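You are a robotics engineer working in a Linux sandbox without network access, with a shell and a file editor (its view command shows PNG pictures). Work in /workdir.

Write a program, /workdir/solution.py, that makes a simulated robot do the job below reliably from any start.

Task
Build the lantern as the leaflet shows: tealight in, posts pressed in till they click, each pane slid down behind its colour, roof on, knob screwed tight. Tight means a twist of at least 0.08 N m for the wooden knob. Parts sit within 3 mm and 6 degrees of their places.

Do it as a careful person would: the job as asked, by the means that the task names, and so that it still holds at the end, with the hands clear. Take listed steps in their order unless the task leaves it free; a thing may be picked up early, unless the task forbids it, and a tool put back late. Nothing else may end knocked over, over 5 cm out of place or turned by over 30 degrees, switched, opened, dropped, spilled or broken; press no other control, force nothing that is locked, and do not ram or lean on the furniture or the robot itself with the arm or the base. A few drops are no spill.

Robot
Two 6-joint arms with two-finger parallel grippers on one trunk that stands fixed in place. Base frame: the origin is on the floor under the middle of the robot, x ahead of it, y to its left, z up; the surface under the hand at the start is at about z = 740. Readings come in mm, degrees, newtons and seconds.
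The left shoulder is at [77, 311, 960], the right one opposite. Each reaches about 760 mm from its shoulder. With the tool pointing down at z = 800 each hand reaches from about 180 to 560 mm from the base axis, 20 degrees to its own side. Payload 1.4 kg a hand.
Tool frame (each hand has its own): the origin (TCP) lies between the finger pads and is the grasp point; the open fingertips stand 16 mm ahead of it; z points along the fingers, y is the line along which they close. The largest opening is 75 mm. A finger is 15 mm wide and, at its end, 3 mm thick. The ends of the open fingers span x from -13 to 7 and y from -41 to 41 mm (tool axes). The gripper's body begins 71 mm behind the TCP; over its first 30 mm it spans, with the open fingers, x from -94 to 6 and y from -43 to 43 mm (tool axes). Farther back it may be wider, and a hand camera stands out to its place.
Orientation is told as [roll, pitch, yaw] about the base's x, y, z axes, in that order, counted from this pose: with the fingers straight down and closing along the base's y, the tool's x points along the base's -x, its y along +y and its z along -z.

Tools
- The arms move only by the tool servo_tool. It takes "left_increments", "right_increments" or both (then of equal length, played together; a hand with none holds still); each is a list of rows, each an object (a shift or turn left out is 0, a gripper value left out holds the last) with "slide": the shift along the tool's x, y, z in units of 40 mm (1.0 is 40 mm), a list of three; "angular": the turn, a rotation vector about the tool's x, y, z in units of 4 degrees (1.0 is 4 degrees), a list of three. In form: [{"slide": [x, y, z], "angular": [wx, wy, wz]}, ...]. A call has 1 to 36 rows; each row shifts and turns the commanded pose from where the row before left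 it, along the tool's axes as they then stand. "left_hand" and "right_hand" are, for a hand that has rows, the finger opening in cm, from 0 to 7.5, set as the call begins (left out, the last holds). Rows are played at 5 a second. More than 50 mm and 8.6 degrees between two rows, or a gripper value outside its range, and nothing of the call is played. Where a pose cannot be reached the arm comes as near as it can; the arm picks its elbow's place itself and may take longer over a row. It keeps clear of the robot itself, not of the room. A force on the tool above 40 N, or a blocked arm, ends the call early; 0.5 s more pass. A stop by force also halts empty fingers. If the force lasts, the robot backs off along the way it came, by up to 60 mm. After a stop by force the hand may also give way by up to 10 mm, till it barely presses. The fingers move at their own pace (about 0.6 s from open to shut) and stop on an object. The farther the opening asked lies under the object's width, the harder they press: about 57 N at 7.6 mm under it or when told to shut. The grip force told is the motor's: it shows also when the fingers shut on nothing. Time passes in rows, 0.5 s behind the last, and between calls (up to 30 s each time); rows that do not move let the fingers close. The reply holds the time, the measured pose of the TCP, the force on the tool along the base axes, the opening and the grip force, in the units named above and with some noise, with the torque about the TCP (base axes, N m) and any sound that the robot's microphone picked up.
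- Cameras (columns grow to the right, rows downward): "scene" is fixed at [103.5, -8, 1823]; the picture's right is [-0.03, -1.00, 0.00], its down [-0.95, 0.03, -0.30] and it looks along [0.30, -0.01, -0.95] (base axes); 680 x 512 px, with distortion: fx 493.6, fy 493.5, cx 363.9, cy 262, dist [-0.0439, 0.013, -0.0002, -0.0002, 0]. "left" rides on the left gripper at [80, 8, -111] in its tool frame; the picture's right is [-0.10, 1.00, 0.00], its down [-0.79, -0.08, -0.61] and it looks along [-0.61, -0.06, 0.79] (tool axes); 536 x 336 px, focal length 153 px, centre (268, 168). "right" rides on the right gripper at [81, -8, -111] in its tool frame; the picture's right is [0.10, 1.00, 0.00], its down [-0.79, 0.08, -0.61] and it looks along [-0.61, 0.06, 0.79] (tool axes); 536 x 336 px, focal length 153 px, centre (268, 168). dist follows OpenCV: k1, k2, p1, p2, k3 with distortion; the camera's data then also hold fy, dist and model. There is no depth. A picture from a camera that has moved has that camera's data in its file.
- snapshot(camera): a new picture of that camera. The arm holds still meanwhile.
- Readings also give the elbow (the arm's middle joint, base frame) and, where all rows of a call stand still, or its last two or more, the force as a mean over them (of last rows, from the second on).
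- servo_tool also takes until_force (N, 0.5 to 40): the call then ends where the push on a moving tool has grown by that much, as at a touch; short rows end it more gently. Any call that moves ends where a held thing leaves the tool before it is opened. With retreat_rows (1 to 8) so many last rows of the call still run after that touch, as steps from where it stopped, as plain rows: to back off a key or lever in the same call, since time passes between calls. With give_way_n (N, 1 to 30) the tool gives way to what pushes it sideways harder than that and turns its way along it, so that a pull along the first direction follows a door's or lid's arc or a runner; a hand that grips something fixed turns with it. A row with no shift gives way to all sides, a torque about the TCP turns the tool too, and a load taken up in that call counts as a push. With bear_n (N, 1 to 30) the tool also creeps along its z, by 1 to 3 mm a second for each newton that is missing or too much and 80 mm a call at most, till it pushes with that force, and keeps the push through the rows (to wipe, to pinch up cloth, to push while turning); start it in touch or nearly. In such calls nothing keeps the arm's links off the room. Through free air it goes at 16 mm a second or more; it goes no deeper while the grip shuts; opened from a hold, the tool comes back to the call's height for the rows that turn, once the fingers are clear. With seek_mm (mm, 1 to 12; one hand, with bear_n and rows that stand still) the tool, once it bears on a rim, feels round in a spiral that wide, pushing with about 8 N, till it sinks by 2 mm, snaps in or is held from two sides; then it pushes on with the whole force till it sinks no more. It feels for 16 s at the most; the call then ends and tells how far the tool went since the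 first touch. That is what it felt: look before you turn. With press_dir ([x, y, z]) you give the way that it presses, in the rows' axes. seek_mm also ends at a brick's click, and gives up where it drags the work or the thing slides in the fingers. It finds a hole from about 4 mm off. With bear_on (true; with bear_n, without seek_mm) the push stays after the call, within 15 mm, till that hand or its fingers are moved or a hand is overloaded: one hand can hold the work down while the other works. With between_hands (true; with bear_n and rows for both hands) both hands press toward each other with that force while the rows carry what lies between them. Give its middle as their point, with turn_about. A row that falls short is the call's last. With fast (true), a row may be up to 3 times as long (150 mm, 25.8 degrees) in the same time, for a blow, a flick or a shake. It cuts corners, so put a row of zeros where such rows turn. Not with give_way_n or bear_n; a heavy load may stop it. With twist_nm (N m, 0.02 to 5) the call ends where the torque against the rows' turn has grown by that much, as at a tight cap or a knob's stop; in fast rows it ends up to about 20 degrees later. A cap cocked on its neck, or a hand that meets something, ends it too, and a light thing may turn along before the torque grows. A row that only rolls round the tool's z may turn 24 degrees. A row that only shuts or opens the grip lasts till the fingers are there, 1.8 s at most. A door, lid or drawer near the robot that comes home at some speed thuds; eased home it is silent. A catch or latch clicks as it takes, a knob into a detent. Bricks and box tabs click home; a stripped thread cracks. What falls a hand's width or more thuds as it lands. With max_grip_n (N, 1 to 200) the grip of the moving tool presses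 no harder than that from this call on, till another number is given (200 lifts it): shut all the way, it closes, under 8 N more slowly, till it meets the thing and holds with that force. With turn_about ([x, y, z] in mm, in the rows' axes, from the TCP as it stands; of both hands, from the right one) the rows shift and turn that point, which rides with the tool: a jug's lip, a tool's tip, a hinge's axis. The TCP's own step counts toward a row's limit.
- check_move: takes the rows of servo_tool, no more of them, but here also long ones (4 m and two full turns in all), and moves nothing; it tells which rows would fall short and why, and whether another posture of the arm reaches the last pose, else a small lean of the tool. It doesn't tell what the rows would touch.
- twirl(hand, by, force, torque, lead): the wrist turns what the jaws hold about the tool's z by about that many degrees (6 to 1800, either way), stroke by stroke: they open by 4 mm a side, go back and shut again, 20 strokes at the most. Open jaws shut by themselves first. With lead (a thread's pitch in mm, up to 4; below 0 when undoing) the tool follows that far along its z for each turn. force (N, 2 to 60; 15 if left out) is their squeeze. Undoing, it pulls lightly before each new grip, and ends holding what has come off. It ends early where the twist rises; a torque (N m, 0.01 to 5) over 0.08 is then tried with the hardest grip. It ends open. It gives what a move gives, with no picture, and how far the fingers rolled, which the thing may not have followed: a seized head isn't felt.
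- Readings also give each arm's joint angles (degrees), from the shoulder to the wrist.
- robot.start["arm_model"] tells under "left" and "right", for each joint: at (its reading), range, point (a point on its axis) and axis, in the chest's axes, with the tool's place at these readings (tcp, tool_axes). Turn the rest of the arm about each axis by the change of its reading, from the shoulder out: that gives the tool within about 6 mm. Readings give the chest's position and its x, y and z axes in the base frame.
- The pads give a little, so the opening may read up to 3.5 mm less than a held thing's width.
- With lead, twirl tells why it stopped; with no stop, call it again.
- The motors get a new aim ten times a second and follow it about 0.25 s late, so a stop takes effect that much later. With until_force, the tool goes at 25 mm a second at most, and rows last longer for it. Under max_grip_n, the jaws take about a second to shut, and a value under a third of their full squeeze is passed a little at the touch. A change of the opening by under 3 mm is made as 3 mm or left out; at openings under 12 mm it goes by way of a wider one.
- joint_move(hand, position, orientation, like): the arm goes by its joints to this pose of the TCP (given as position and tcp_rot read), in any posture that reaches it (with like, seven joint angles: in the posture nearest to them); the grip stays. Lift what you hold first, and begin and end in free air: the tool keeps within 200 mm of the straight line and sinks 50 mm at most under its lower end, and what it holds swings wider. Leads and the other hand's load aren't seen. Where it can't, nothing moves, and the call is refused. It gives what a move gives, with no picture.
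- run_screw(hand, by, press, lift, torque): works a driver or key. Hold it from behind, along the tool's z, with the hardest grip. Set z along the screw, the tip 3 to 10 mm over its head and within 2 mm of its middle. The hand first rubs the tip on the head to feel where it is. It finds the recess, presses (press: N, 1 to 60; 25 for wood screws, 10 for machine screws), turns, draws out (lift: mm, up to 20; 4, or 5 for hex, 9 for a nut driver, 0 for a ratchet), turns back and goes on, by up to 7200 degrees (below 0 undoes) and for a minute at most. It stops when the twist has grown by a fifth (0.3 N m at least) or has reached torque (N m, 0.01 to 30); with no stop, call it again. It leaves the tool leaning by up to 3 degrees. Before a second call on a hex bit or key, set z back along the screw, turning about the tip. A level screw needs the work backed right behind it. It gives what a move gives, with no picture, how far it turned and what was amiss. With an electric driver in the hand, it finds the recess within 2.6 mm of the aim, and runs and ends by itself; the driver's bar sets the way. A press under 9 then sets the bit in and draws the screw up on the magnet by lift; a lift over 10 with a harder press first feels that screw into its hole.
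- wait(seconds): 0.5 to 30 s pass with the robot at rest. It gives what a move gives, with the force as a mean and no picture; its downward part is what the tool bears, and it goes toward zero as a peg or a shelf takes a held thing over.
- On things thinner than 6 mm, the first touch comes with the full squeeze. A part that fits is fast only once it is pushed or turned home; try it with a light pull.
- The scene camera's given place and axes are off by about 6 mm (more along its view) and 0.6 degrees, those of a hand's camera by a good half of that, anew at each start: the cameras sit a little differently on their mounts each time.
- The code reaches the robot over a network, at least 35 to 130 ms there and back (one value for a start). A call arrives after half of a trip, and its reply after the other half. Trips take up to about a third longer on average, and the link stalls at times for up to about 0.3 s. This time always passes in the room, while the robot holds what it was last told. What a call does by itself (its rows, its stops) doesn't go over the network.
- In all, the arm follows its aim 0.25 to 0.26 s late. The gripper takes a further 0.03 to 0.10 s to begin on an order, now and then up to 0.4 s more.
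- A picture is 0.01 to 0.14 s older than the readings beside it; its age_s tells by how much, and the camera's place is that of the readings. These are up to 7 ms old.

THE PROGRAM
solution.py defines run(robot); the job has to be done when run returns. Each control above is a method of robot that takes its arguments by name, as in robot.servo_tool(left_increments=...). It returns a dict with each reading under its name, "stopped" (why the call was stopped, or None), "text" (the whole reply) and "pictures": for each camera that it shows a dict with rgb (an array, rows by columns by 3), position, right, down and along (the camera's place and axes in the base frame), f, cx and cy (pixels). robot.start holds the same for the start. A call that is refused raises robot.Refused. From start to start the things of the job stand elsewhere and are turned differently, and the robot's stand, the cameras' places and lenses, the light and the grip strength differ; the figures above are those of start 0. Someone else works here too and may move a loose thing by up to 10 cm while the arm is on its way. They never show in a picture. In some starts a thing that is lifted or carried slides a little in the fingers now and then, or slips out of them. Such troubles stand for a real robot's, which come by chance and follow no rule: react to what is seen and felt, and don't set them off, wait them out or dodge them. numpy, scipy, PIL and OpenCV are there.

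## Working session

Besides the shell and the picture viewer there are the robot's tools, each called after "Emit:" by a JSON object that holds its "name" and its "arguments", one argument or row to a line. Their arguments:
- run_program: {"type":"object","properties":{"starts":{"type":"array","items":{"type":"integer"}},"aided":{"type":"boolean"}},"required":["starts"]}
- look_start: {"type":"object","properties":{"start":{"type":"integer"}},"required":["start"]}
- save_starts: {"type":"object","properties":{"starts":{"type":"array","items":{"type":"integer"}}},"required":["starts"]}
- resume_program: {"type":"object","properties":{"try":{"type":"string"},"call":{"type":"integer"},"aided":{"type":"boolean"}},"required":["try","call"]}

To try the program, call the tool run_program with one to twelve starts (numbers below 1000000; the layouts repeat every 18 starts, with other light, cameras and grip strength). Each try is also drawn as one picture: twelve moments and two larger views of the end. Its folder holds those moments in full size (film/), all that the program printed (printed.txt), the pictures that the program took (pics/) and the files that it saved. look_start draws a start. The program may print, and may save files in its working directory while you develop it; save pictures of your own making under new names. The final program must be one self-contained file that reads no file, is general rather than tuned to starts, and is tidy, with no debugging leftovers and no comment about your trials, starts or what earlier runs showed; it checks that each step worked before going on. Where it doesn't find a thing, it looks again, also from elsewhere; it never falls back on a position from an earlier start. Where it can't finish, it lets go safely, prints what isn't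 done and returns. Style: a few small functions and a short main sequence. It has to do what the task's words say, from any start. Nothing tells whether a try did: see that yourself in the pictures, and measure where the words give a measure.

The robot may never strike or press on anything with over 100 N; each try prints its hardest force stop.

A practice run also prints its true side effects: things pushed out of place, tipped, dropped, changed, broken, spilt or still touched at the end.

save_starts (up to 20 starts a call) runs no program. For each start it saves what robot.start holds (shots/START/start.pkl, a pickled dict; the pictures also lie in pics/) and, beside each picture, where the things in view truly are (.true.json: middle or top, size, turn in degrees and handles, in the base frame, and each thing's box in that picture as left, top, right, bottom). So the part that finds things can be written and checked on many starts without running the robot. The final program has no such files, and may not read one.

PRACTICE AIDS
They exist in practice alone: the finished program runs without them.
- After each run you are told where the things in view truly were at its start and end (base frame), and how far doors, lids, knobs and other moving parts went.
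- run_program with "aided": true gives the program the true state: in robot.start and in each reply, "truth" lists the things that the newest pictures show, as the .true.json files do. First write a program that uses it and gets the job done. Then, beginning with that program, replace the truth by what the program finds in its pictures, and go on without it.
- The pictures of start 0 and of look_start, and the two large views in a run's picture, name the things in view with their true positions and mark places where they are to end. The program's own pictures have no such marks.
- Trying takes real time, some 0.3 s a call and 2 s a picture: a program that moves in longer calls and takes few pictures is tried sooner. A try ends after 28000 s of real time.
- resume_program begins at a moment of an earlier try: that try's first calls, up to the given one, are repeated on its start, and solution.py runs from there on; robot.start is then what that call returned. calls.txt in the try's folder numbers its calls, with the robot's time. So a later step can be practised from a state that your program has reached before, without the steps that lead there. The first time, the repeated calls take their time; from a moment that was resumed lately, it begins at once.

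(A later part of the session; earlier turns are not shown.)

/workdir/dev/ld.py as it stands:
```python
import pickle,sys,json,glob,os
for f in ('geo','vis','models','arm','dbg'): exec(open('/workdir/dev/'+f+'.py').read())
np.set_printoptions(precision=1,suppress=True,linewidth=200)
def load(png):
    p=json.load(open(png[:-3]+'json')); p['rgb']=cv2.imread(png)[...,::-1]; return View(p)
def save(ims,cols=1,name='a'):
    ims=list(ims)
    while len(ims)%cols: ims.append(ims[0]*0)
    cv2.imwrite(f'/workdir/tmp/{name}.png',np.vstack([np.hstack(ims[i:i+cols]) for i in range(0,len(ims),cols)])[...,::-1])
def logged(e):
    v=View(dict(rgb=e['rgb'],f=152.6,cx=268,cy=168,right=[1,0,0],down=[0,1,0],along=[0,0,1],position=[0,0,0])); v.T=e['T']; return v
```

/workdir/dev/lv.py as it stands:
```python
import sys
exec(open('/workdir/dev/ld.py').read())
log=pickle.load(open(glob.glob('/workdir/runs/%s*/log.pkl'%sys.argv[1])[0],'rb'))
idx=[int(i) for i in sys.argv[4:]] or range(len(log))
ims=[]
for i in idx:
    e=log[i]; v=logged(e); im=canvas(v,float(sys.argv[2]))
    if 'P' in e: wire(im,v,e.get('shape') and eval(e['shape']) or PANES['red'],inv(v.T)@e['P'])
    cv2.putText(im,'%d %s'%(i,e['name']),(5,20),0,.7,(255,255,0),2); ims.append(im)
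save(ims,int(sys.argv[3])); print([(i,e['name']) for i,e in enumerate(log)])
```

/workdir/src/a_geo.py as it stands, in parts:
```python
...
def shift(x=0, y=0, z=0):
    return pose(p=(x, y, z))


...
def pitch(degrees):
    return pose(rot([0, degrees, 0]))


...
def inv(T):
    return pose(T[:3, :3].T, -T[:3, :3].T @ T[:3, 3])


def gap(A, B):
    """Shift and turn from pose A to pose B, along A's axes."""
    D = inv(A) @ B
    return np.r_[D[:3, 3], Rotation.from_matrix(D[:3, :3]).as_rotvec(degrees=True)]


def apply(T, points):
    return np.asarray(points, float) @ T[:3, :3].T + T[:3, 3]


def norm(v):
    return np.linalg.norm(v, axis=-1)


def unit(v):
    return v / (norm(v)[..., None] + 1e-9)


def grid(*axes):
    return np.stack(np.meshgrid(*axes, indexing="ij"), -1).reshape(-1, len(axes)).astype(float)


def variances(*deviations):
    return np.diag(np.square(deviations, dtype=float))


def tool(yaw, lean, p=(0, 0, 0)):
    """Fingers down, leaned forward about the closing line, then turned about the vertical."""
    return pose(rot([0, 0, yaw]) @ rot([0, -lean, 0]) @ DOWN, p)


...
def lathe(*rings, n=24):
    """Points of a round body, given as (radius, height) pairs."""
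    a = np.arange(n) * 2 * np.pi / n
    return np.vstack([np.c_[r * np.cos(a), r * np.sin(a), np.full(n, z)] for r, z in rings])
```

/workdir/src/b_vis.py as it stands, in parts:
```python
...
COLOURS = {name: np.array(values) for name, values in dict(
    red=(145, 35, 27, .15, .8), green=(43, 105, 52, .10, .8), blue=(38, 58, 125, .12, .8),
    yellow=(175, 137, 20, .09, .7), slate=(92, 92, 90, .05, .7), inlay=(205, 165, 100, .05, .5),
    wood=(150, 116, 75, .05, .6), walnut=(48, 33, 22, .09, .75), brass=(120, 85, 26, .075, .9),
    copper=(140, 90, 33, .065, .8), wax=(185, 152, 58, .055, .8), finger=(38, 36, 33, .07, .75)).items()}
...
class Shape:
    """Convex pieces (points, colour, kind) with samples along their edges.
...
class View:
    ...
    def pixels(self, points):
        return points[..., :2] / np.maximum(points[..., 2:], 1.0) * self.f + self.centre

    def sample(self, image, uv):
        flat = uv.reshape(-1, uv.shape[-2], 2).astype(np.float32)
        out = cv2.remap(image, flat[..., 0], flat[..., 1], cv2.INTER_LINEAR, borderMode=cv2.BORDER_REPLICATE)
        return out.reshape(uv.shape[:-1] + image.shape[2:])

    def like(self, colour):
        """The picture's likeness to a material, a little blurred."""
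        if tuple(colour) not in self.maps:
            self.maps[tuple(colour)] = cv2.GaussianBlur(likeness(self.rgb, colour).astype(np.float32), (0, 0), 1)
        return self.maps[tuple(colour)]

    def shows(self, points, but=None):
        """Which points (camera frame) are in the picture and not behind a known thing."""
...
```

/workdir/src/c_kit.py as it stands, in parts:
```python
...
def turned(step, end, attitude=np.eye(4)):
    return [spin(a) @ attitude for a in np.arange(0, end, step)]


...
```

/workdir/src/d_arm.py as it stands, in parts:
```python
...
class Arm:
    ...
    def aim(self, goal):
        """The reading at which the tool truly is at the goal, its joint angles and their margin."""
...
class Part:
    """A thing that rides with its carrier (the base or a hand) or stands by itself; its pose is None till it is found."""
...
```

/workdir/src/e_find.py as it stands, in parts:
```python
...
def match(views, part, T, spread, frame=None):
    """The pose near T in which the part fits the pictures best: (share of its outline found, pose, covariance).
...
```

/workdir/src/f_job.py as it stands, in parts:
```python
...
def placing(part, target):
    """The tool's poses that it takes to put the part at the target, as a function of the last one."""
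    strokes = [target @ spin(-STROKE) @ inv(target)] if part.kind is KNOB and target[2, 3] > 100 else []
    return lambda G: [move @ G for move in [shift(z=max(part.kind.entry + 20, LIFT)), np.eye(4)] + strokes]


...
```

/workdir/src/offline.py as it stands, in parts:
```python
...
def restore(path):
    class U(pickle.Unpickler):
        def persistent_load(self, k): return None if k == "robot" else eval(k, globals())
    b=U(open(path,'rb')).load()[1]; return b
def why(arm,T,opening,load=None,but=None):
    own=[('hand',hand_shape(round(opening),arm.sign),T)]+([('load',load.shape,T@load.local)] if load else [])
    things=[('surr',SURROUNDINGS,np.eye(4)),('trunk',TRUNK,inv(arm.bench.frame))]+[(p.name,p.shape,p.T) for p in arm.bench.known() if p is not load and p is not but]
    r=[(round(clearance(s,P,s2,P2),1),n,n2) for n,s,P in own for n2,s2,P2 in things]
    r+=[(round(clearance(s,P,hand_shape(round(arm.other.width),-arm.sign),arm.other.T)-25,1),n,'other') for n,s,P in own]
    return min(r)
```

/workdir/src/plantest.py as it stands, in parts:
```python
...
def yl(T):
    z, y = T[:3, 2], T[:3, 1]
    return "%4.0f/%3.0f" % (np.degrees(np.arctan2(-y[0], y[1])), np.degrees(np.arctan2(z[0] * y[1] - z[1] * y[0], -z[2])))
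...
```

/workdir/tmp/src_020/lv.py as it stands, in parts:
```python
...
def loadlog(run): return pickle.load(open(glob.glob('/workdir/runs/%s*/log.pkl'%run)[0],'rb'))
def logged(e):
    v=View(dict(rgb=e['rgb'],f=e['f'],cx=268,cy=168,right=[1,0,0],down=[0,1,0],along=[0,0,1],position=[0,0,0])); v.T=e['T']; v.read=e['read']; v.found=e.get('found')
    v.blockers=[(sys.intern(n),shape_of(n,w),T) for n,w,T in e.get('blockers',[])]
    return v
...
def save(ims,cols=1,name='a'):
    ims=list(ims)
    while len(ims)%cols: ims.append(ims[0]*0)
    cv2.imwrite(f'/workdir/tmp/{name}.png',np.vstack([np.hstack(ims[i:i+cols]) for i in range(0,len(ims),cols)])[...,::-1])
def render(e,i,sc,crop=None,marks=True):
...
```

```bash
cd /workdir; cat > tmp/z.py <<'EOF'
import sys; sys.argv=['x']
exec(open('/workdir/src/lv.py').read())
ims=[]
for run in ('030_start19','030_start22','030_start25'):
    log=loadlog(run)
    ims+=[render(log[i],i,4,40) for i in (13,14,15,16,17,19)]
save(ims,6)
EOF
python tmp/z.py;  grep -E "look |swing " runs/030_start19/printed.txt | sed -n '/^\[2[0-9] /,/^\[4[5-9] /p' | cut -c1-150
```

```text
[20 23s]     look r 9 0.79 jump [-0.2 -0.7  0.2 -0.1  0.   0.1] base [0.2 0.5 0. ]
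[21 27s]     swing l [-70.4 190.5 198.5] yaw -65 lean 55 lag [-0.4  0.5 -1.4]
[22 29s]     swing r [ -34.8 -341.8  120.1] yaw -0 lean 10 lag [-0.4  0.8  1.2]
[23 29s]     look r 10 0.82 jump [ 0.1  0.5 -2.3 -0.4 -0.4  0.4] base [0.1 0.6 0. ]
[23 29s]     swing lack 0.12 2 [ -24.5 -345.8  113.6]
[24 31s]     swing r [ -24.7 -345.1  152.9] yaw -1 lean 12 lag [-0.3  0.8 -0.6]
[25 33s]     swing r [  54.1 -392.9   34.5] yaw -0 lean 25 lag [-1.6 -0.6  1.1]
[26 33s]     look r 11 0.87 jump [ 1.2  2.5  1.2 -0.1 -0.2 -0. ] base [0.1 0.6 0. ]
[26 33s]     swing lack 0.56 2 [  47.2 -382.8   33. ]
[26 33s]     swing lack 0.14 3 [  49.7 -386.    52.1]
[27 35s]     swing r [  47.2 -382.4  110.5] yaw -35 lean 19 lag [-0.1  0.4 -2.6]
[28 38s]     swing r [  54.7 -387.5   41. ] yaw -80 lean 25 lag [0.3 0.6 2. ]
[29 38s]     look r 12 0.87 jump [-0.4 -0.   0.2  0.2  0.5  0.2] base [0.1 0.6 0. ]
[31 39s]     look r 13 0.84 jump [ 0.5 -0.2  0.  -0.   0.   0. ] base [0.1 0.6 0. ]
[33 40s]     look r 14 0.82 jump [ 0.   0.2 -0.   0.1 -0.   0. ] base [0.1 0.6 0. ]
[39 48s]     look r 15 0.93 jump [ 1.  -0.  -0.1 -0.1  0.1 -0.1] base [0.1 0.6 0. ]
[39 48s]     swing lack 1.37 2 [  65.5 -224.3   33.7]
[39 48s]     swing lack 1.36 3 [  45.6 -119.6   58.3]
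[39 48s]     swing lack 1.32 3 [  70.  -266.9   92.6]
[39 48s]     swing lack 1.31 3 [  44.3 -305.5   53.5]
[39 48s]     swing lack 1.36 3 [  46.1 -305.6   84.1]
[39 48s]     swing lack 1.36 3 [  61.8 -197.7   72. ]
[39 48s]     swing lack 1.37 3 [ -32.6 -235.1   81. ]
[39 48s]     swing lack 1.36 3 [  55.5 -294.2   54.9]
[39 48s]     swing lack 0.86 3 [  76.4 -309.8  101.8]
[39 48s]     swing lack 0.66 4 [  49.8 -105.8  106.5]
[39 48s]     swing lack 1.14 4 [  79.8 -293.4   64. ]
[39 48s]     swing lack 0.66 4 [  49.8 -105.8  106.5]
[39 48s]     swing lack 0.66 4 [  49.8 -105.8  106.5]
[39 48s]     swing lack 0.91 4 [  79.3 -315.3   86.5]
[39 48s]     swing lack 0.66 4 [  49.8 -105.8  106.5]
[39 48s]     swing lack 0.94 4 [  53.7 -316.4  100.5]
[39 48s]     swing lack 1.12 4 [  75.7 -305.6   36.6]
[40 51s]     swing r [  26.2 -311.2  200.1] yaw -60 lean 24 lag [-0.5 -1.4 -1.7]
[41 52s]     swing r [  64.1 -226.1  174.2] yaw -38 lean 23 lag [-1.5 -1.8  0.6]
[42 54s]     swing r [  49.5 -106.9  148.8] yaw -10 lean 23 lag [-0.3 -1.1  2.3]
[43 56s]     swing r [-4.3 -1.5 42.6] yaw 19 lean 25 lag [ 0.3 -0.2  1.4]
[44 56s]     look r 16 0.82 jump [ 1.7 -2.3  2.7  0.2  0.3 -0.2] base [0.3 0.3 0. ]
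[45 56s]     look l 17 0.74 jump [-0.4  0.9  0.5 -0.1 -0.1 -0.1] base [ 0.1  0.4 -0. ]
```

View /workdir/tmp/a.png

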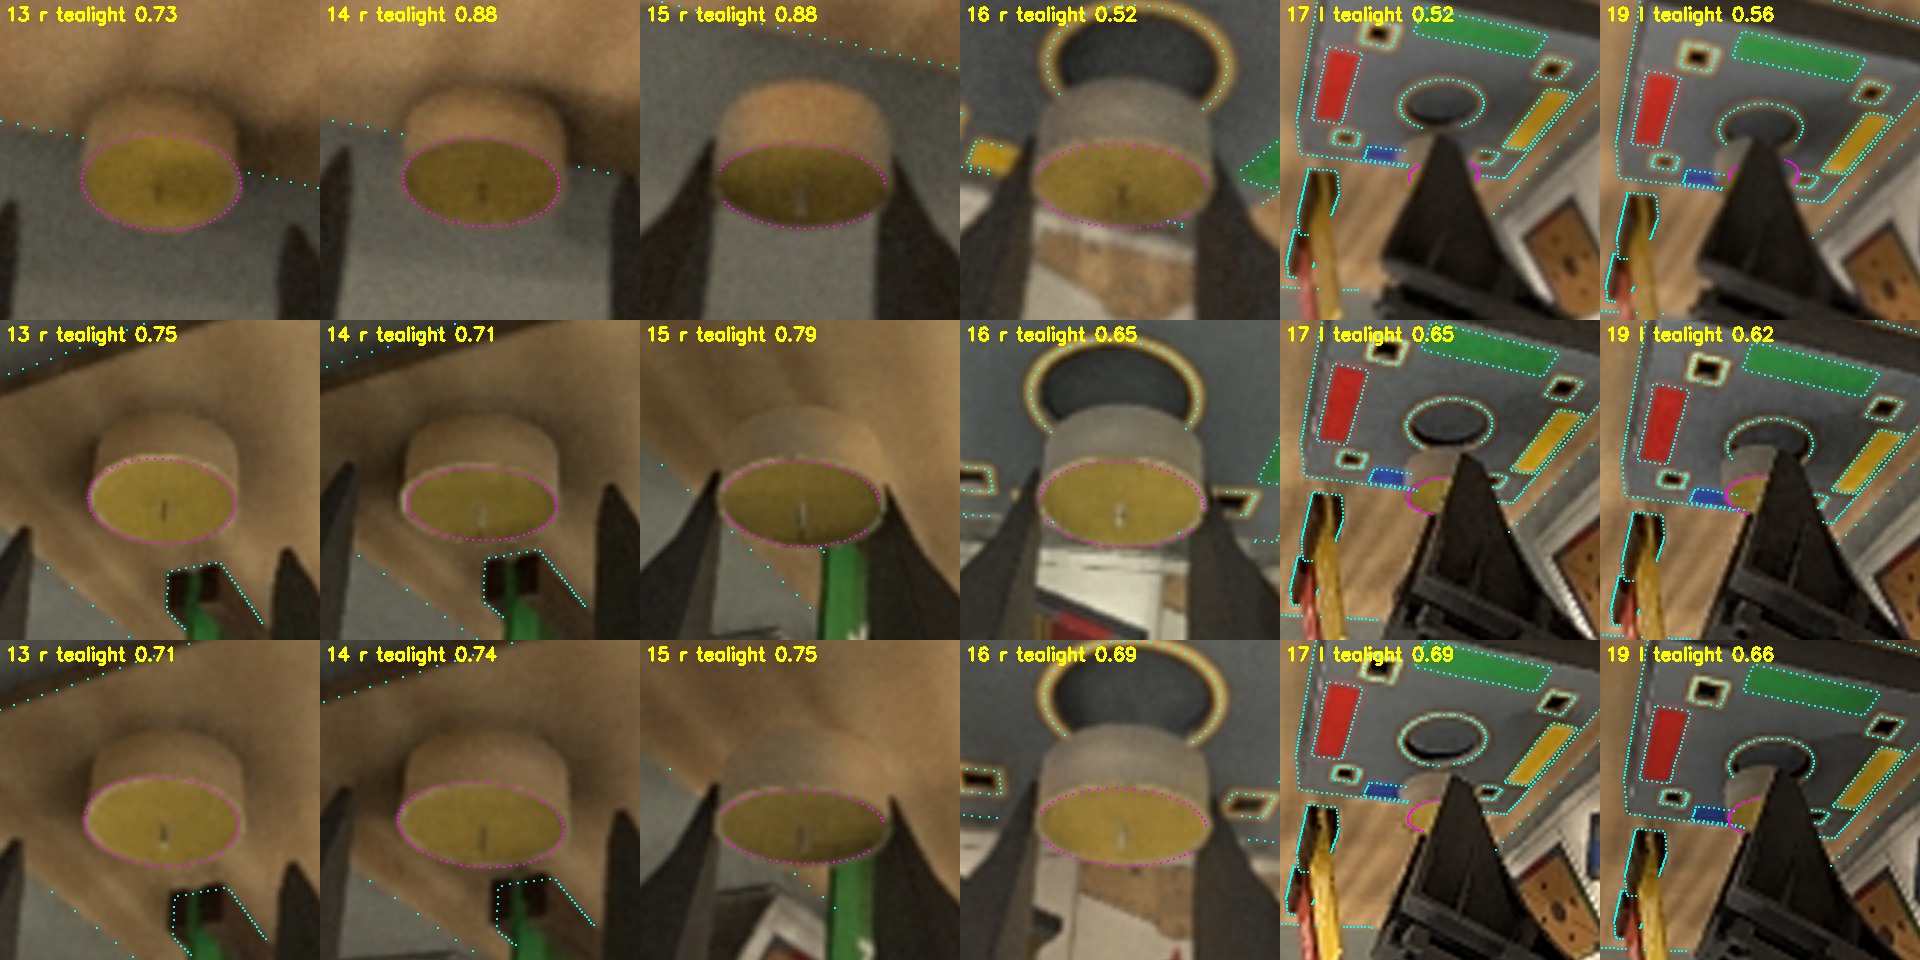

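```bash
cd /workdir; cat > tmp/z.py <<'EOF'
import sys; sys.argv=['x']
exec(open('/workdir/src/lv.py').read())
data=[]
for run in sorted(glob.glob('/workdir/runs/030*')):
    log=loadlog(run.split('/')[-1]); o=None
    for e in log:
        for t in e['truth']:
            if t['name']=='lantern board' and o is None: o=np.array([*t['centre'][:2],769.])
    for i,e in enumerate(log[:22]):
        if e['marks'] and e['marks'][0]['name']=='tealight' and e['side']=='right':
            t=[t for t in e['truth'] if 'tealight' in t['name']]
            if t and t[0]['tilt']<3: data.append((run[-2:],i,e,shift(*(np.array(t[0]['centre'])-o))@shift(z=-7.5)))
for r,h in ((19.3,15),(18.8,15),(18.3,15),(17.9,15)):
    s=Shape((lathe((19.5,0),(19.5,h-.1)),'wax','block'),(lathe((r,h),n=32),'wax','patch')); out={}
    for run,i,e,T in data:
        v=logged(e); v.blockers=[b for b in v.blockers if b[0]!='tealight']
        f,M,_=match([v],Part('t',s,T),T,variances(8,8,8,1,1,1)); ray=unit(T[:3,3]-v.T[:3,3])
        out.setdefault(run,[]).append(((M-T)[:3,3]@ray/norm(T[:3,3]-v.T[:3,3])*100,f))
    print(r,h)
    for k,a in out.items(): print('  ',k,np.array(a)[:,0],'%.2f'%np.mean(np.array(a)[:,1]))
log=loadlog('030_start28'); save([render(log[i],i,1.6) for i in (94,95)],2)
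for i in (94,95,108,109):
    v=logged(log[i]); T=log[i]['marks'][0]['T0']; v.blockers=[b for b in v.blockers if b[0]!='blue pane']
    face=apply(inv(v.T)@T,grid([0],np.arange(-30,31,5),np.arange(8,95,5))); face=v.pixels(face[v.shows(face)])
    if len(face): print(i,len(face),np.percentile(v.sample(v.like(COLOURS['blue']),face),[10,30,50,70,90])*100,np.median(v.sample(v.rgb,face),0))
EOF
python tmp/z.py; cat src/offline.py
```

```text
19.3 15
   18 [ 0.3  0.3 -0.9 -1.6 -0.3  4.2  2.4 -3.9 -1. ] 0.85
   19 [ 0.5 -0.2  0.3 -1.8  6.4  3.4  5.3  9.1] 0.79
   21 [ 0.4 -0.8 -1.5 -2.7  5.2  4.   4.1  2.5 -0.7] 0.85
   22 [-0.2  0.8  1.7  1.5  5.4  2.8  4.4 -0.9] 0.76
   23 [ 1.   2.9 -1. ] 0.71
   25 [-0.1  1.2 -3.3 -0.2  1.9  1.4  5.2  4. ] 0.78
   27 [ 0.3  0.8 -1.7 -1.1  3.   4.4  3.9 -6.7 -1. ] 0.74
   28 [ 0.1 -1.8  0.2 -0.5 -1.   3.2  4.2  2.5 -1.4] 0.83
18.8 15
   18 [-1.1 -1.9 -3.  -3.7 -2.4  2.3  0.4 -6.2 -3.1] 0.84
   19 [-0.3 -2.3 -1.9 -2.3  4.2  1.3  3.4  6.9] 0.78
   21 [-0.8 -2.9 -3.7 -4.3  3.   2.2  2.2  0.4 -2.9] 0.85
   22 [-1.3 -1.4 -0.4 -0.6  3.3  1.1  2.7 -1.3] 0.75
   23 [-4.4  0.8 -3.1] 0.74
   25 [-1.1 -1.  -5.3 -2.3 -0.  -0.7  3.4  2.5] 0.78
   27 [-0.7 -1.4 -3.8  0.1  1.8  2.7  1.8 -8.6 -3.1] 0.74
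   28 [-0.2 -4.  -1.6 -2.6 -3.2  1.8  2.6  1.6 -3.2] 0.83
18.3 15
   18 [-2.5 -4.1 -5.1 -5.8 -4.1  0.2 -1.4 -8.  -5.3] 0.83
   19 [-1.3 -4.5 -4.  -4.6  2.  -0.9  0.8  4.7] 0.78
   21 [-1.9 -5.  -5.6 -6.3  0.8  0.3  0.4 -1.9 -4.9] 0.84
   22 [-2.3 -3.6 -2.4 -2.7  1.3  0.2  1.2 -3.1] 0.77
   23 [-2.5 -0.8 -5.2] 0.72
   25 [-2.2 -3.2 -3.3 -4.4 -2.2 -2.2  0.4 -0.8] 0.77
   27 [-1.6 -3.6 -5.8 -2.1 -0.1  0.8 -0.4 -7.8 -5.1] 0.74
   28 [-0.4 -6.1 -3.7 -4.8 -5.4 -0.   0.7 -0.6 -5.1] 0.83
17.9 15
   18 [-3.6 -5.9 -6.9 -7.5 -5.6 -1.4 -3.3 -9.5 -6.9] 0.82
   19 [-2.  -6.2 -5.7 -6.2  0.2 -2.6 -1.3  3.3] 0.77
   21 [-2.7 -6.8 -7.3 -8.1 -1.  -1.1 -1.4 -0.5 -6.7] 0.85
   22 [-3.  -5.4 -4.  -4.2 -0.3 -1.5 -0.6 -4.9] 0.75
   23 [-4.2 -2.9 -6.9] 0.74
   25 [-3.  -5.  -5.  -6.1 -3.8 -3.5 -1.7 -2.7] 0.77
   27 [ -2.3  -5.4  -7.4  -3.7  -1.6  -0.7  -2.5 -11.7  -6.8] 0.74
   28 [-0.5 -7.9 -5.  -6.5 -7.1 -1.5 -1.3 -1.7 -6.9] 0.84
94 36 [ 8.5 12.7 16.5 21.6 34.3] [ 97.5  96.5 129.8]
95 166 [ 3.1 12.5 24.8 34.6 49.9] [26.1 29.5 46. ]
108 19 [11.3 19.7 21.9 24.3 30. ] [ 82.8  86.7 126.9]
109 180 [ 3.2 12.9 24.1 32.8 50.2] [27. 32. 46.]
"""Restores a checkpoint offline, with stub motions."""
import sys; _argv=sys.argv; sys.argv=['x']
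exec(open('/workdir/src/plantest.py').read())
sys.argv=_argv
def restore(path):
    class U(pickle.Unpickler):
        def persistent_load(self, k): return None if k == "robot" else eval(k, globals())
    b=U(open(path,'rb')).load()[1]; return b
def why(arm,T,opening,load=None,but=None):
    own=[('hand',hand_shape(round(opening),arm.sign),T)]+([('load',load.shape,T@load.local)] if load else [])
    things=[('surr',SURROUNDINGS,np.eye(4)),('trunk',TRUNK,inv(arm.bench.frame))]+[(p.name,p.shape,p.T) for p in arm.bench.known() if p is not load and p is not but]
    r=[(round(clearance(s,P,s2,P2),1),n,n2) for n,s,P in own for n2,s2,P2 in things]
    r+=[(round(clearance(s,P,hand_shape(round(arm.other.width),-arm.sign),arm.other.T)-25,1),n,'other') for n,s,P in own]
    return min(r)
```

View /workdir/tmp/a.png

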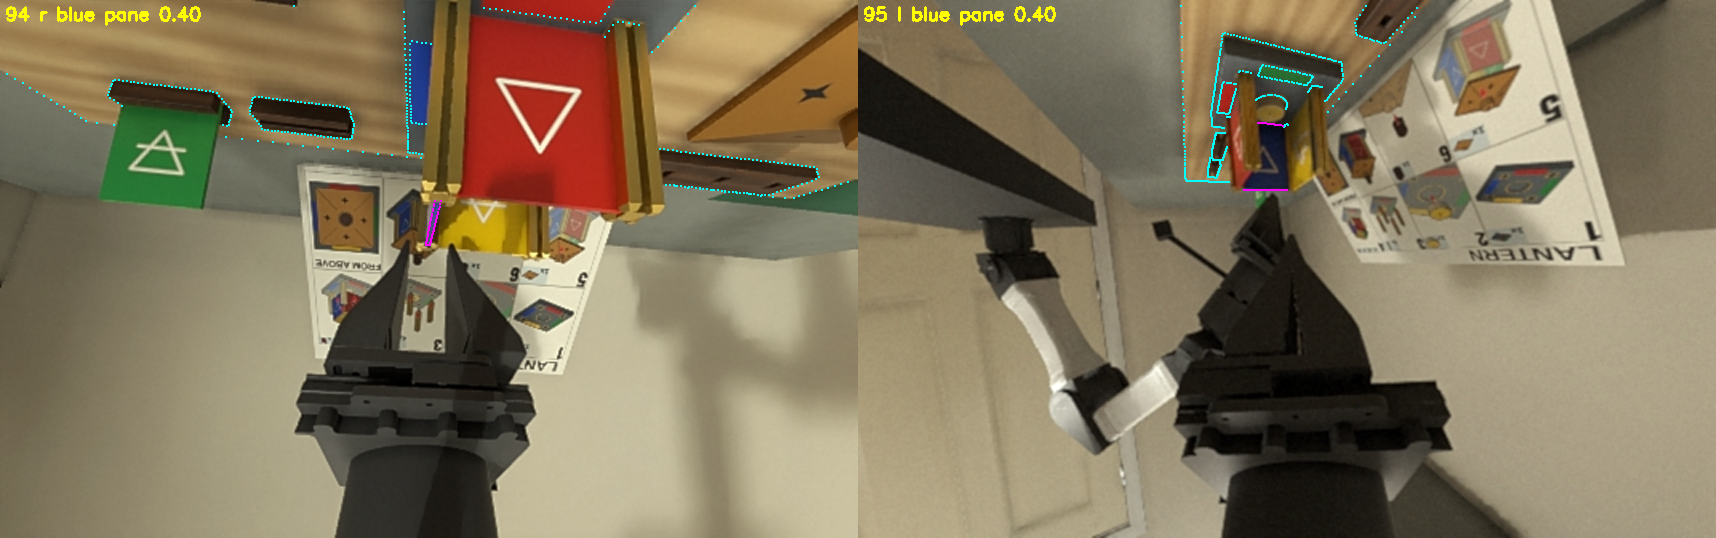

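```bash
cd /workdir; ls runs/030_start19/cp* runs/030_start25/cp* | tr '\n' ' '; cat > tmp/z.py <<'EOF'
import sys
exec(open('/workdir/src/offline.py').read())
for run in ('030_start19','030_start25','030_start21'):
    cps=sorted(glob.glob(f'/workdir/runs/{run}/cp_*.pkl'),key=lambda f:int(f.split('_')[-1][:-4])); b=restore(cps[8]); arm=b.right
    p=[p for p in b.parts if p.name=='green pane'][0]; print(run,gap(np.eye(4),p.T))
    for lean in (30,35,42,50,57,63):
        grip=tool(90,lean,(0,max(lean-50,0)*.8,89))
        for nm,T,goals in (('take',p.T,taking),('place',b.base.T@p.home,placing(p,b.base.T@p.home))):
            for turn in turned(180,360):
                G=goals(T@turn@grip)
                m=[arm.aim(g) for g in G]
                if min(x[2] for x in m)>-25: print('  ',lean,nm,yl(G[0]),['%.0f'%x[2] for x in m],[why(arm,g,24,but=p) for g in G],m[0][1],m[1][1])
print(arm.kin.range.T)
EOF
python tmp/z.py | sed 's/np.float64//g' | cut -c1-230
```

```text
runs/030_start19/cp_101.pkl runs/030_start19/cp_139.pkl runs/030_start19/cp_173.pkl runs/030_start19/cp_208.pkl runs/030_start19/cp_21.pkl runs/030_start19/cp_246.pkl runs/030_start19/cp_289.pkl runs/030_start19/cp_328.pkl runs/030_start19/cp_367.pkl runs/030_start25/cp_136.pkl runs/030_start25/cp_173.pkl runs/030_start25/cp_21.pkl runs/030_start25/cp_210.pkl runs/030_start25/cp_247.pkl runs/030_start25/cp_290.pkl runs/030_start25/cp_330.pkl runs/030_start25/cp_369.pkl runs/030_start25/cp_98.pkl 030_start19 [  55.2 -270.   -20.     0.     2.7    0. ]
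   42 place   -0/ 42 ['21', '49'] [(35.0, 'hand', 'other'), ((10.3), 'hand', 'post')] [ 45.6  48.2  41.1  59.6 119.9  38.2] [ 45.9  48.2  68.6  32.2 120.2  38.5]
   50 place   -0/ 50 ['40', '52'] [((27.5), 'hand', 'other'), ((6.2), 'hand', 'post')] [ 47.4  39.7  59.7  42.8 125.7  36.2] [ 47.6  44.3  79.5  18.5 125.9  36.4]
   57 place   -0/ 57 ['48', '48'] [((34.8), 'hand', 'other'), ((6.0), 'hand', 'post')] [ 48.3  35.9  70.2  29.6 130.3  32.9] [ 48.5  43.   86.3   6.3 130.4  33.1]
   63 place   -0/ 63 ['44', '44'] [(35.0, 'hand', 'other'), ((6.1), 'hand', 'post')] [ 49.   33.6  78.   17.7 133.8  29.3] [ 49.2  42.9  91.4  -4.9 134.   29.4]
030_start25 [  55.2 -270.   -20.     0.     2.7    0. ]
   30 take  -90/ 30 ['7', '-12'] [(35.0, 'hand', 'other'), (35.0, 'hand', 'other')] [  3.8  62.1  43.4  80.9 119.7  97.9] [  3.8  63.2  33.   88.  119.6  97.8]
   30 place    0/ 30 ['15', '46'] [(35.0, 'hand', 'other'), ((15.6), 'hand', 'post')] [ 37.7  49.9  34.7  72.3 107.2  37.5] [ 37.8  46.8  68.   42.1 107.3  37.6]
   35 take  -90/ 35 ['5', '-23'] [(35.0, 'hand', 'other'), (35.0, 'hand', 'other')] [  5.4  63.5  41.8  82.7 124.4 100.1] [  5.4  64.7  31.   88.  124.4 100. ]
   35 place    0/ 35 ['27', '54'] [(35.0, 'hand', 'other'), ((13.5), 'hand', 'post')] [ 38.7  42.1  50.2  60.5 110.4  37. ] [ 38.9  43.3  75.9  33.7 110.6  37.2]
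   42 place    0/ 42 ['41', '63'] [(35.0, 'hand', 'other'), ((10.3), 'hand', 'post')] [ 40.2  35.   64.8  47.1 114.9  36. ] [ 40.5  39.4  85.4  22.1 115.2  36.1]
   50 place    0/ 50 ['55', '58'] [((28.3), 'hand', 'other'), ((6.2), 'hand', 'post')] [ 41.9  29.2  77.9  32.8 120.2  33.9] [ 42.2  36.4  94.9   8.6 120.4  34. ]
   57 place    0/ 57 ['54', '54'] [(35.0, 'hand', 'other'), ((6.0), 'hand', 'post')] [ 42.9  26.3  86.5  20.3 124.2  30.8] [ 43.1  35.7 101.   -3.6 124.4  31. ]
   63 place    0/ 63 ['51', '51'] [(35.0, 'hand', 'other'), ((6.1), 'hand', 'post')] [ 43.7  24.7  93.2   8.8 127.4  27.5] [ 43.8  36.1 105.5 -14.9 127.5  27.6]
030_start21 [  55.2 -270.   -20.     0.     2.7    0. ]
   30 take   90/ 30 ['13', '5'] [(35.0, 'hand', 'other'), (35.0, 'hand', 'other')] [ -0.4  58.9  49.3  74.9  59.7 -90.1] [ -0.4  58.9  41.   83.2  59.7 -90.2]
   35 take   90/ 35 ['12', '4'] [(35.0, 'hand', 'other'), (35.0, 'hand', 'other')] [ -2.1  59.6  48.9  75.8  54.8 -92.2] [ -2.1  59.6  40.8  83.9  54.8 -92.2]
   42 take   90/ 42 ['10', '2'] [(35.0, 'hand', 'other'), (35.0, 'hand', 'other')] [ -4.3  61.4  47.5  77.8  48.1 -95.4] [ -4.3  61.2  39.6  85.9  48.1 -95.4]
   42 place    0/ 42 ['27', '53'] [(35.0, 'hand', 'other'), ((10.3), 'hand', 'post')] [ 45.4  45.4  46.7  54.9 118.6  37.5] [ 45.5  46.4  72.5  28.2 118.7  37.8]
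   50 take   90/ 50 ['6', '-11'] [(35.0, 'hand', 'other'), (35.0, 'hand', 'other')] [  -6.7   64.6   44.4   81.9   40.5 -100. ] [  -6.7   64.4   36.5   88.    40.6 -100. ]
   50 place    0/ 50 ['44', '54'] [((29.8), 'hand', 'other'), ((6.2), 'hand', 'post')] [ 47.1  37.8  63.7  38.8 124.3  35.4] [ 47.2  42.9  82.9  14.6 124.4  35.5]
   57 place    0/ 57 ['49', '49'] [(35.0, 'hand', 'other'), ((6.0), 'hand', 'post')] [ 48.   34.2  73.7  25.6 128.8  32. ] [ 48.1  41.9  89.5   2.3 128.9  32. ]
   63 place    0/ 63 ['46', '46'] [(35.0, 'hand', 'other'), ((6.1), 'hand', 'post')] [ 48.7  32.2  81.3  13.7 132.2  28.1] [ 48.8  41.9  94.3  -9.  132.4  28.2]
[[-148.  -88.   20.  -88.    2. -118.]
 [ 173.  118.  175.   88.  178.  118.]]
```

```bash
cd /workdir; cat > tmp/z.py <<'EOF'
import sys
exec(open('/workdir/src/offline.py').read())
for run in ('030_start19','030_start25','030_start21','030_start28'):
    cps=sorted(glob.glob(f'/workdir/runs/{run}/cp_*.pkl'),key=lambda f:int(f.split('_')[-1][:-4])); b=restore(cps[5]); arm=b.right
    arm.kin.range[3,1]=120; arm.kin.range[2,0]=5
    G=shift(55.2,-270,-20)@tool(90,30,(0,0,89)); r,q,_=arm.aim(G); print(run,'reading-true',short:=(inv(b.frame)@r-G)[:3,3],gap(G,inv(b.frame)@r)[3:],b.frame[:3,3])
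    for yaw in (90,-90):
      for lean in (10,20,30,40,50):
        out=[]
        for d in (2.7,-2.7,-6):
            for up in (0,18):
                G=shift(55.2,-270,-20+up)@pitch(max(d,-2.7))@shift(z=89)@pitch(min(0,d+2.7))@tool(yaw,lean)
                r,q,m=arm.aim(G); out.append('%3.0f/%3.0f'%(min(88-q[3],q[2]-20),q[2]) if m>0 else '   x   ')
        print('  ',yaw,lean,out)
EOF
python tmp/z.py | sed 's/np.float64//g' | cut -c1-230
```

```text
030_start19 reading-true [-32.    0.4  -2.1] [0.7 2.7 5.3] [492.1   9.2 769. ]
   90 10 [' 10/ 43', '  5/ 39', ' 24/ 63', ' 21/ 60', ' 31/ 70', ' 27/ 67']
   90 20 [' 11/ 45', '  6/ 41', ' 25/ 64', ' 21/ 62', ' 31/ 71', ' 28/ 69']
   90 30 [' 10/ 46', '  6/ 42', ' 24/ 65', ' 21/ 62', ' 31/ 71', ' 27/ 69']
   90 40 ['  8/ 45', '  4/ 41', ' 22/ 63', ' 19/ 61', ' 28/ 70', ' 25/ 67']
   90 50 ['  4/ 41', ' -0/ 37', ' 18/ 60', ' 14/ 58', ' 24/ 66', ' 20/ 64']
   -90 10 ['  9/ 45', '   x   ', ' 23/ 64', ' 20/ 61', ' 30/ 71', ' 26/ 68']
   -90 20 ['  5/ 41', '   x   ', ' 20/ 61', ' 17/ 59', ' 27/ 68', ' 23/ 66']
   -90 30 ['   x   ', '   x   ', ' 15/ 57', ' 12/ 54', ' 22/ 64', ' 18/ 62']
   -90 40 ['   x   ', '   x   ', '  8/ 51', '  5/ 48', ' 15/ 58', ' 12/ 56']
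   -90 50 ['   x   ', '   x   ', ' -2/ 40', ' -6/ 36', '  5/ 49', '  1/ 46']
030_start25 reading-true [12.6  7.5 -0.9] [-3.3  0.2  1.6] [485. -41. 769.]
   90 10 ['  9/ 44', '  5/ 40', ' 24/ 64', ' 20/ 62', ' 30/ 71', ' 27/ 69']
   90 20 ['  7/ 42', '  2/ 37', ' 22/ 63', ' 18/ 60', ' 29/ 70', ' 25/ 68']
   90 30 ['  3/ 38', ' -2/ 33', ' 19/ 61', ' 15/ 58', ' 25/ 68', ' 22/ 65']
   90 40 [' -4/ 31', '-10/ 22', ' 13/ 56', ' 10/ 53', ' 20/ 63', ' 17/ 61']
   90 50 ['   x   ', '   x   ', '  5/ 48', '  1/ 45', ' 11/ 56', '  8/ 54']
   -90 10 [' 11/ 47', '  7/ 43', ' 25/ 66', ' 21/ 63', ' 31/ 72', ' 28/ 70']
   -90 20 [' 10/ 47', '  6/ 43', ' 24/ 66', ' 21/ 63', ' 31/ 72', ' 27/ 70']
   -90 30 ['  8/ 45', '  4/ 41', ' 22/ 64', ' 19/ 62', ' 28/ 71', ' 25/ 69']
   -90 40 ['  4/ 41', ' -0/ 37', ' 18/ 61', ' 15/ 59', ' 24/ 68', ' 21/ 66']
   -90 50 [' -4/ 34', ' -8/ 29', ' 12/ 56', '  8/ 54', ' 18/ 63', ' 15/ 61']
030_start21 reading-true [41.9  1.5 -0.7] [-2.4 -0.  -3.1] [463.2  16.8 769. ]
   90 10 [' 12/ 46', '  8/ 42', ' 26/ 65', ' 23/ 63', ' 33/ 72', ' 29/ 69']
   90 20 [' 13/ 48', '  9/ 44', ' 27/ 66', ' 23/ 64', ' 33/ 73', ' 30/ 71']
   90 30 [' 12/ 48', '  9/ 45', ' 26/ 66', ' 23/ 64', ' 32/ 73', ' 29/ 71']
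   90 40 [' 10/ 47', '  6/ 44', ' 24/ 65', ' 20/ 63', ' 30/ 71', ' 27/ 69']
   90 50 ['  5/ 43', '  2/ 40', ' 19/ 62', ' 16/ 59', ' 25/ 68', ' 22/ 66']
   -90 10 [' 12/ 48', '  8/ 44', ' 26/ 66', ' 22/ 64', ' 32/ 73', ' 28/ 71']
   -90 20 ['  8/ 45', '  4/ 40', ' 22/ 64', ' 19/ 61', ' 29/ 71', ' 25/ 68']
   -90 30 ['  3/ 39', ' -2/ 33', ' 18/ 60', ' 14/ 57', ' 24/ 67', ' 21/ 64']
   -90 40 [' -7/ 27', '   x   ', ' 11/ 54', '  7/ 51', ' 17/ 61', ' 14/ 58']
   -90 50 ['   x   ', '   x   ', '  0/ 44', ' -3/ 40', '  7/ 52', '  3/ 49']
030_start28 reading-true [19.7  7.7 -0.2] [-1.4  1.6 -4.7] [481.8   9.7 769. ]
   90 10 [' 15/ 51', ' 12/ 47', ' 29/ 68', ' 25/ 66', ' 35/ 74', ' 32/ 72']
   90 20 [' 16/ 52', ' 12/ 49', ' 29/ 69', ' 26/ 67', ' 35/ 76', ' 32/ 73']
   90 30 [' 16/ 53', ' 12/ 49', ' 28/ 69', ' 25/ 67', ' 35/ 75', ' 31/ 73']
   90 40 [' 13/ 52', ' 10/ 48', ' 26/ 68', ' 23/ 66', ' 32/ 74', ' 29/ 72']
   90 50 ['  9/ 48', '  5/ 45', ' 21/ 65', ' 18/ 63', ' 27/ 70', ' 24/ 69']
   -90 10 [' 15/ 52', ' 11/ 49', ' 28/ 69', ' 24/ 67', ' 34/ 75', ' 31/ 73']
   -90 20 [' 12/ 49', '  8/ 45', ' 25/ 67', ' 21/ 64', ' 31/ 73', ' 28/ 71']
   -90 30 ['  7/ 44', '  2/ 40', ' 20/ 63', ' 17/ 60', ' 26/ 69', ' 23/ 67']
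   -90 40 [' -1/ 35', ' -6/ 30', ' 13/ 57', ' 10/ 54', ' 20/ 64', ' 16/ 61']
   -90 50 ['   x   ', '   x   ', '  3/ 48', ' -0/ 45', '  9/ 55', '  6/ 53']
```

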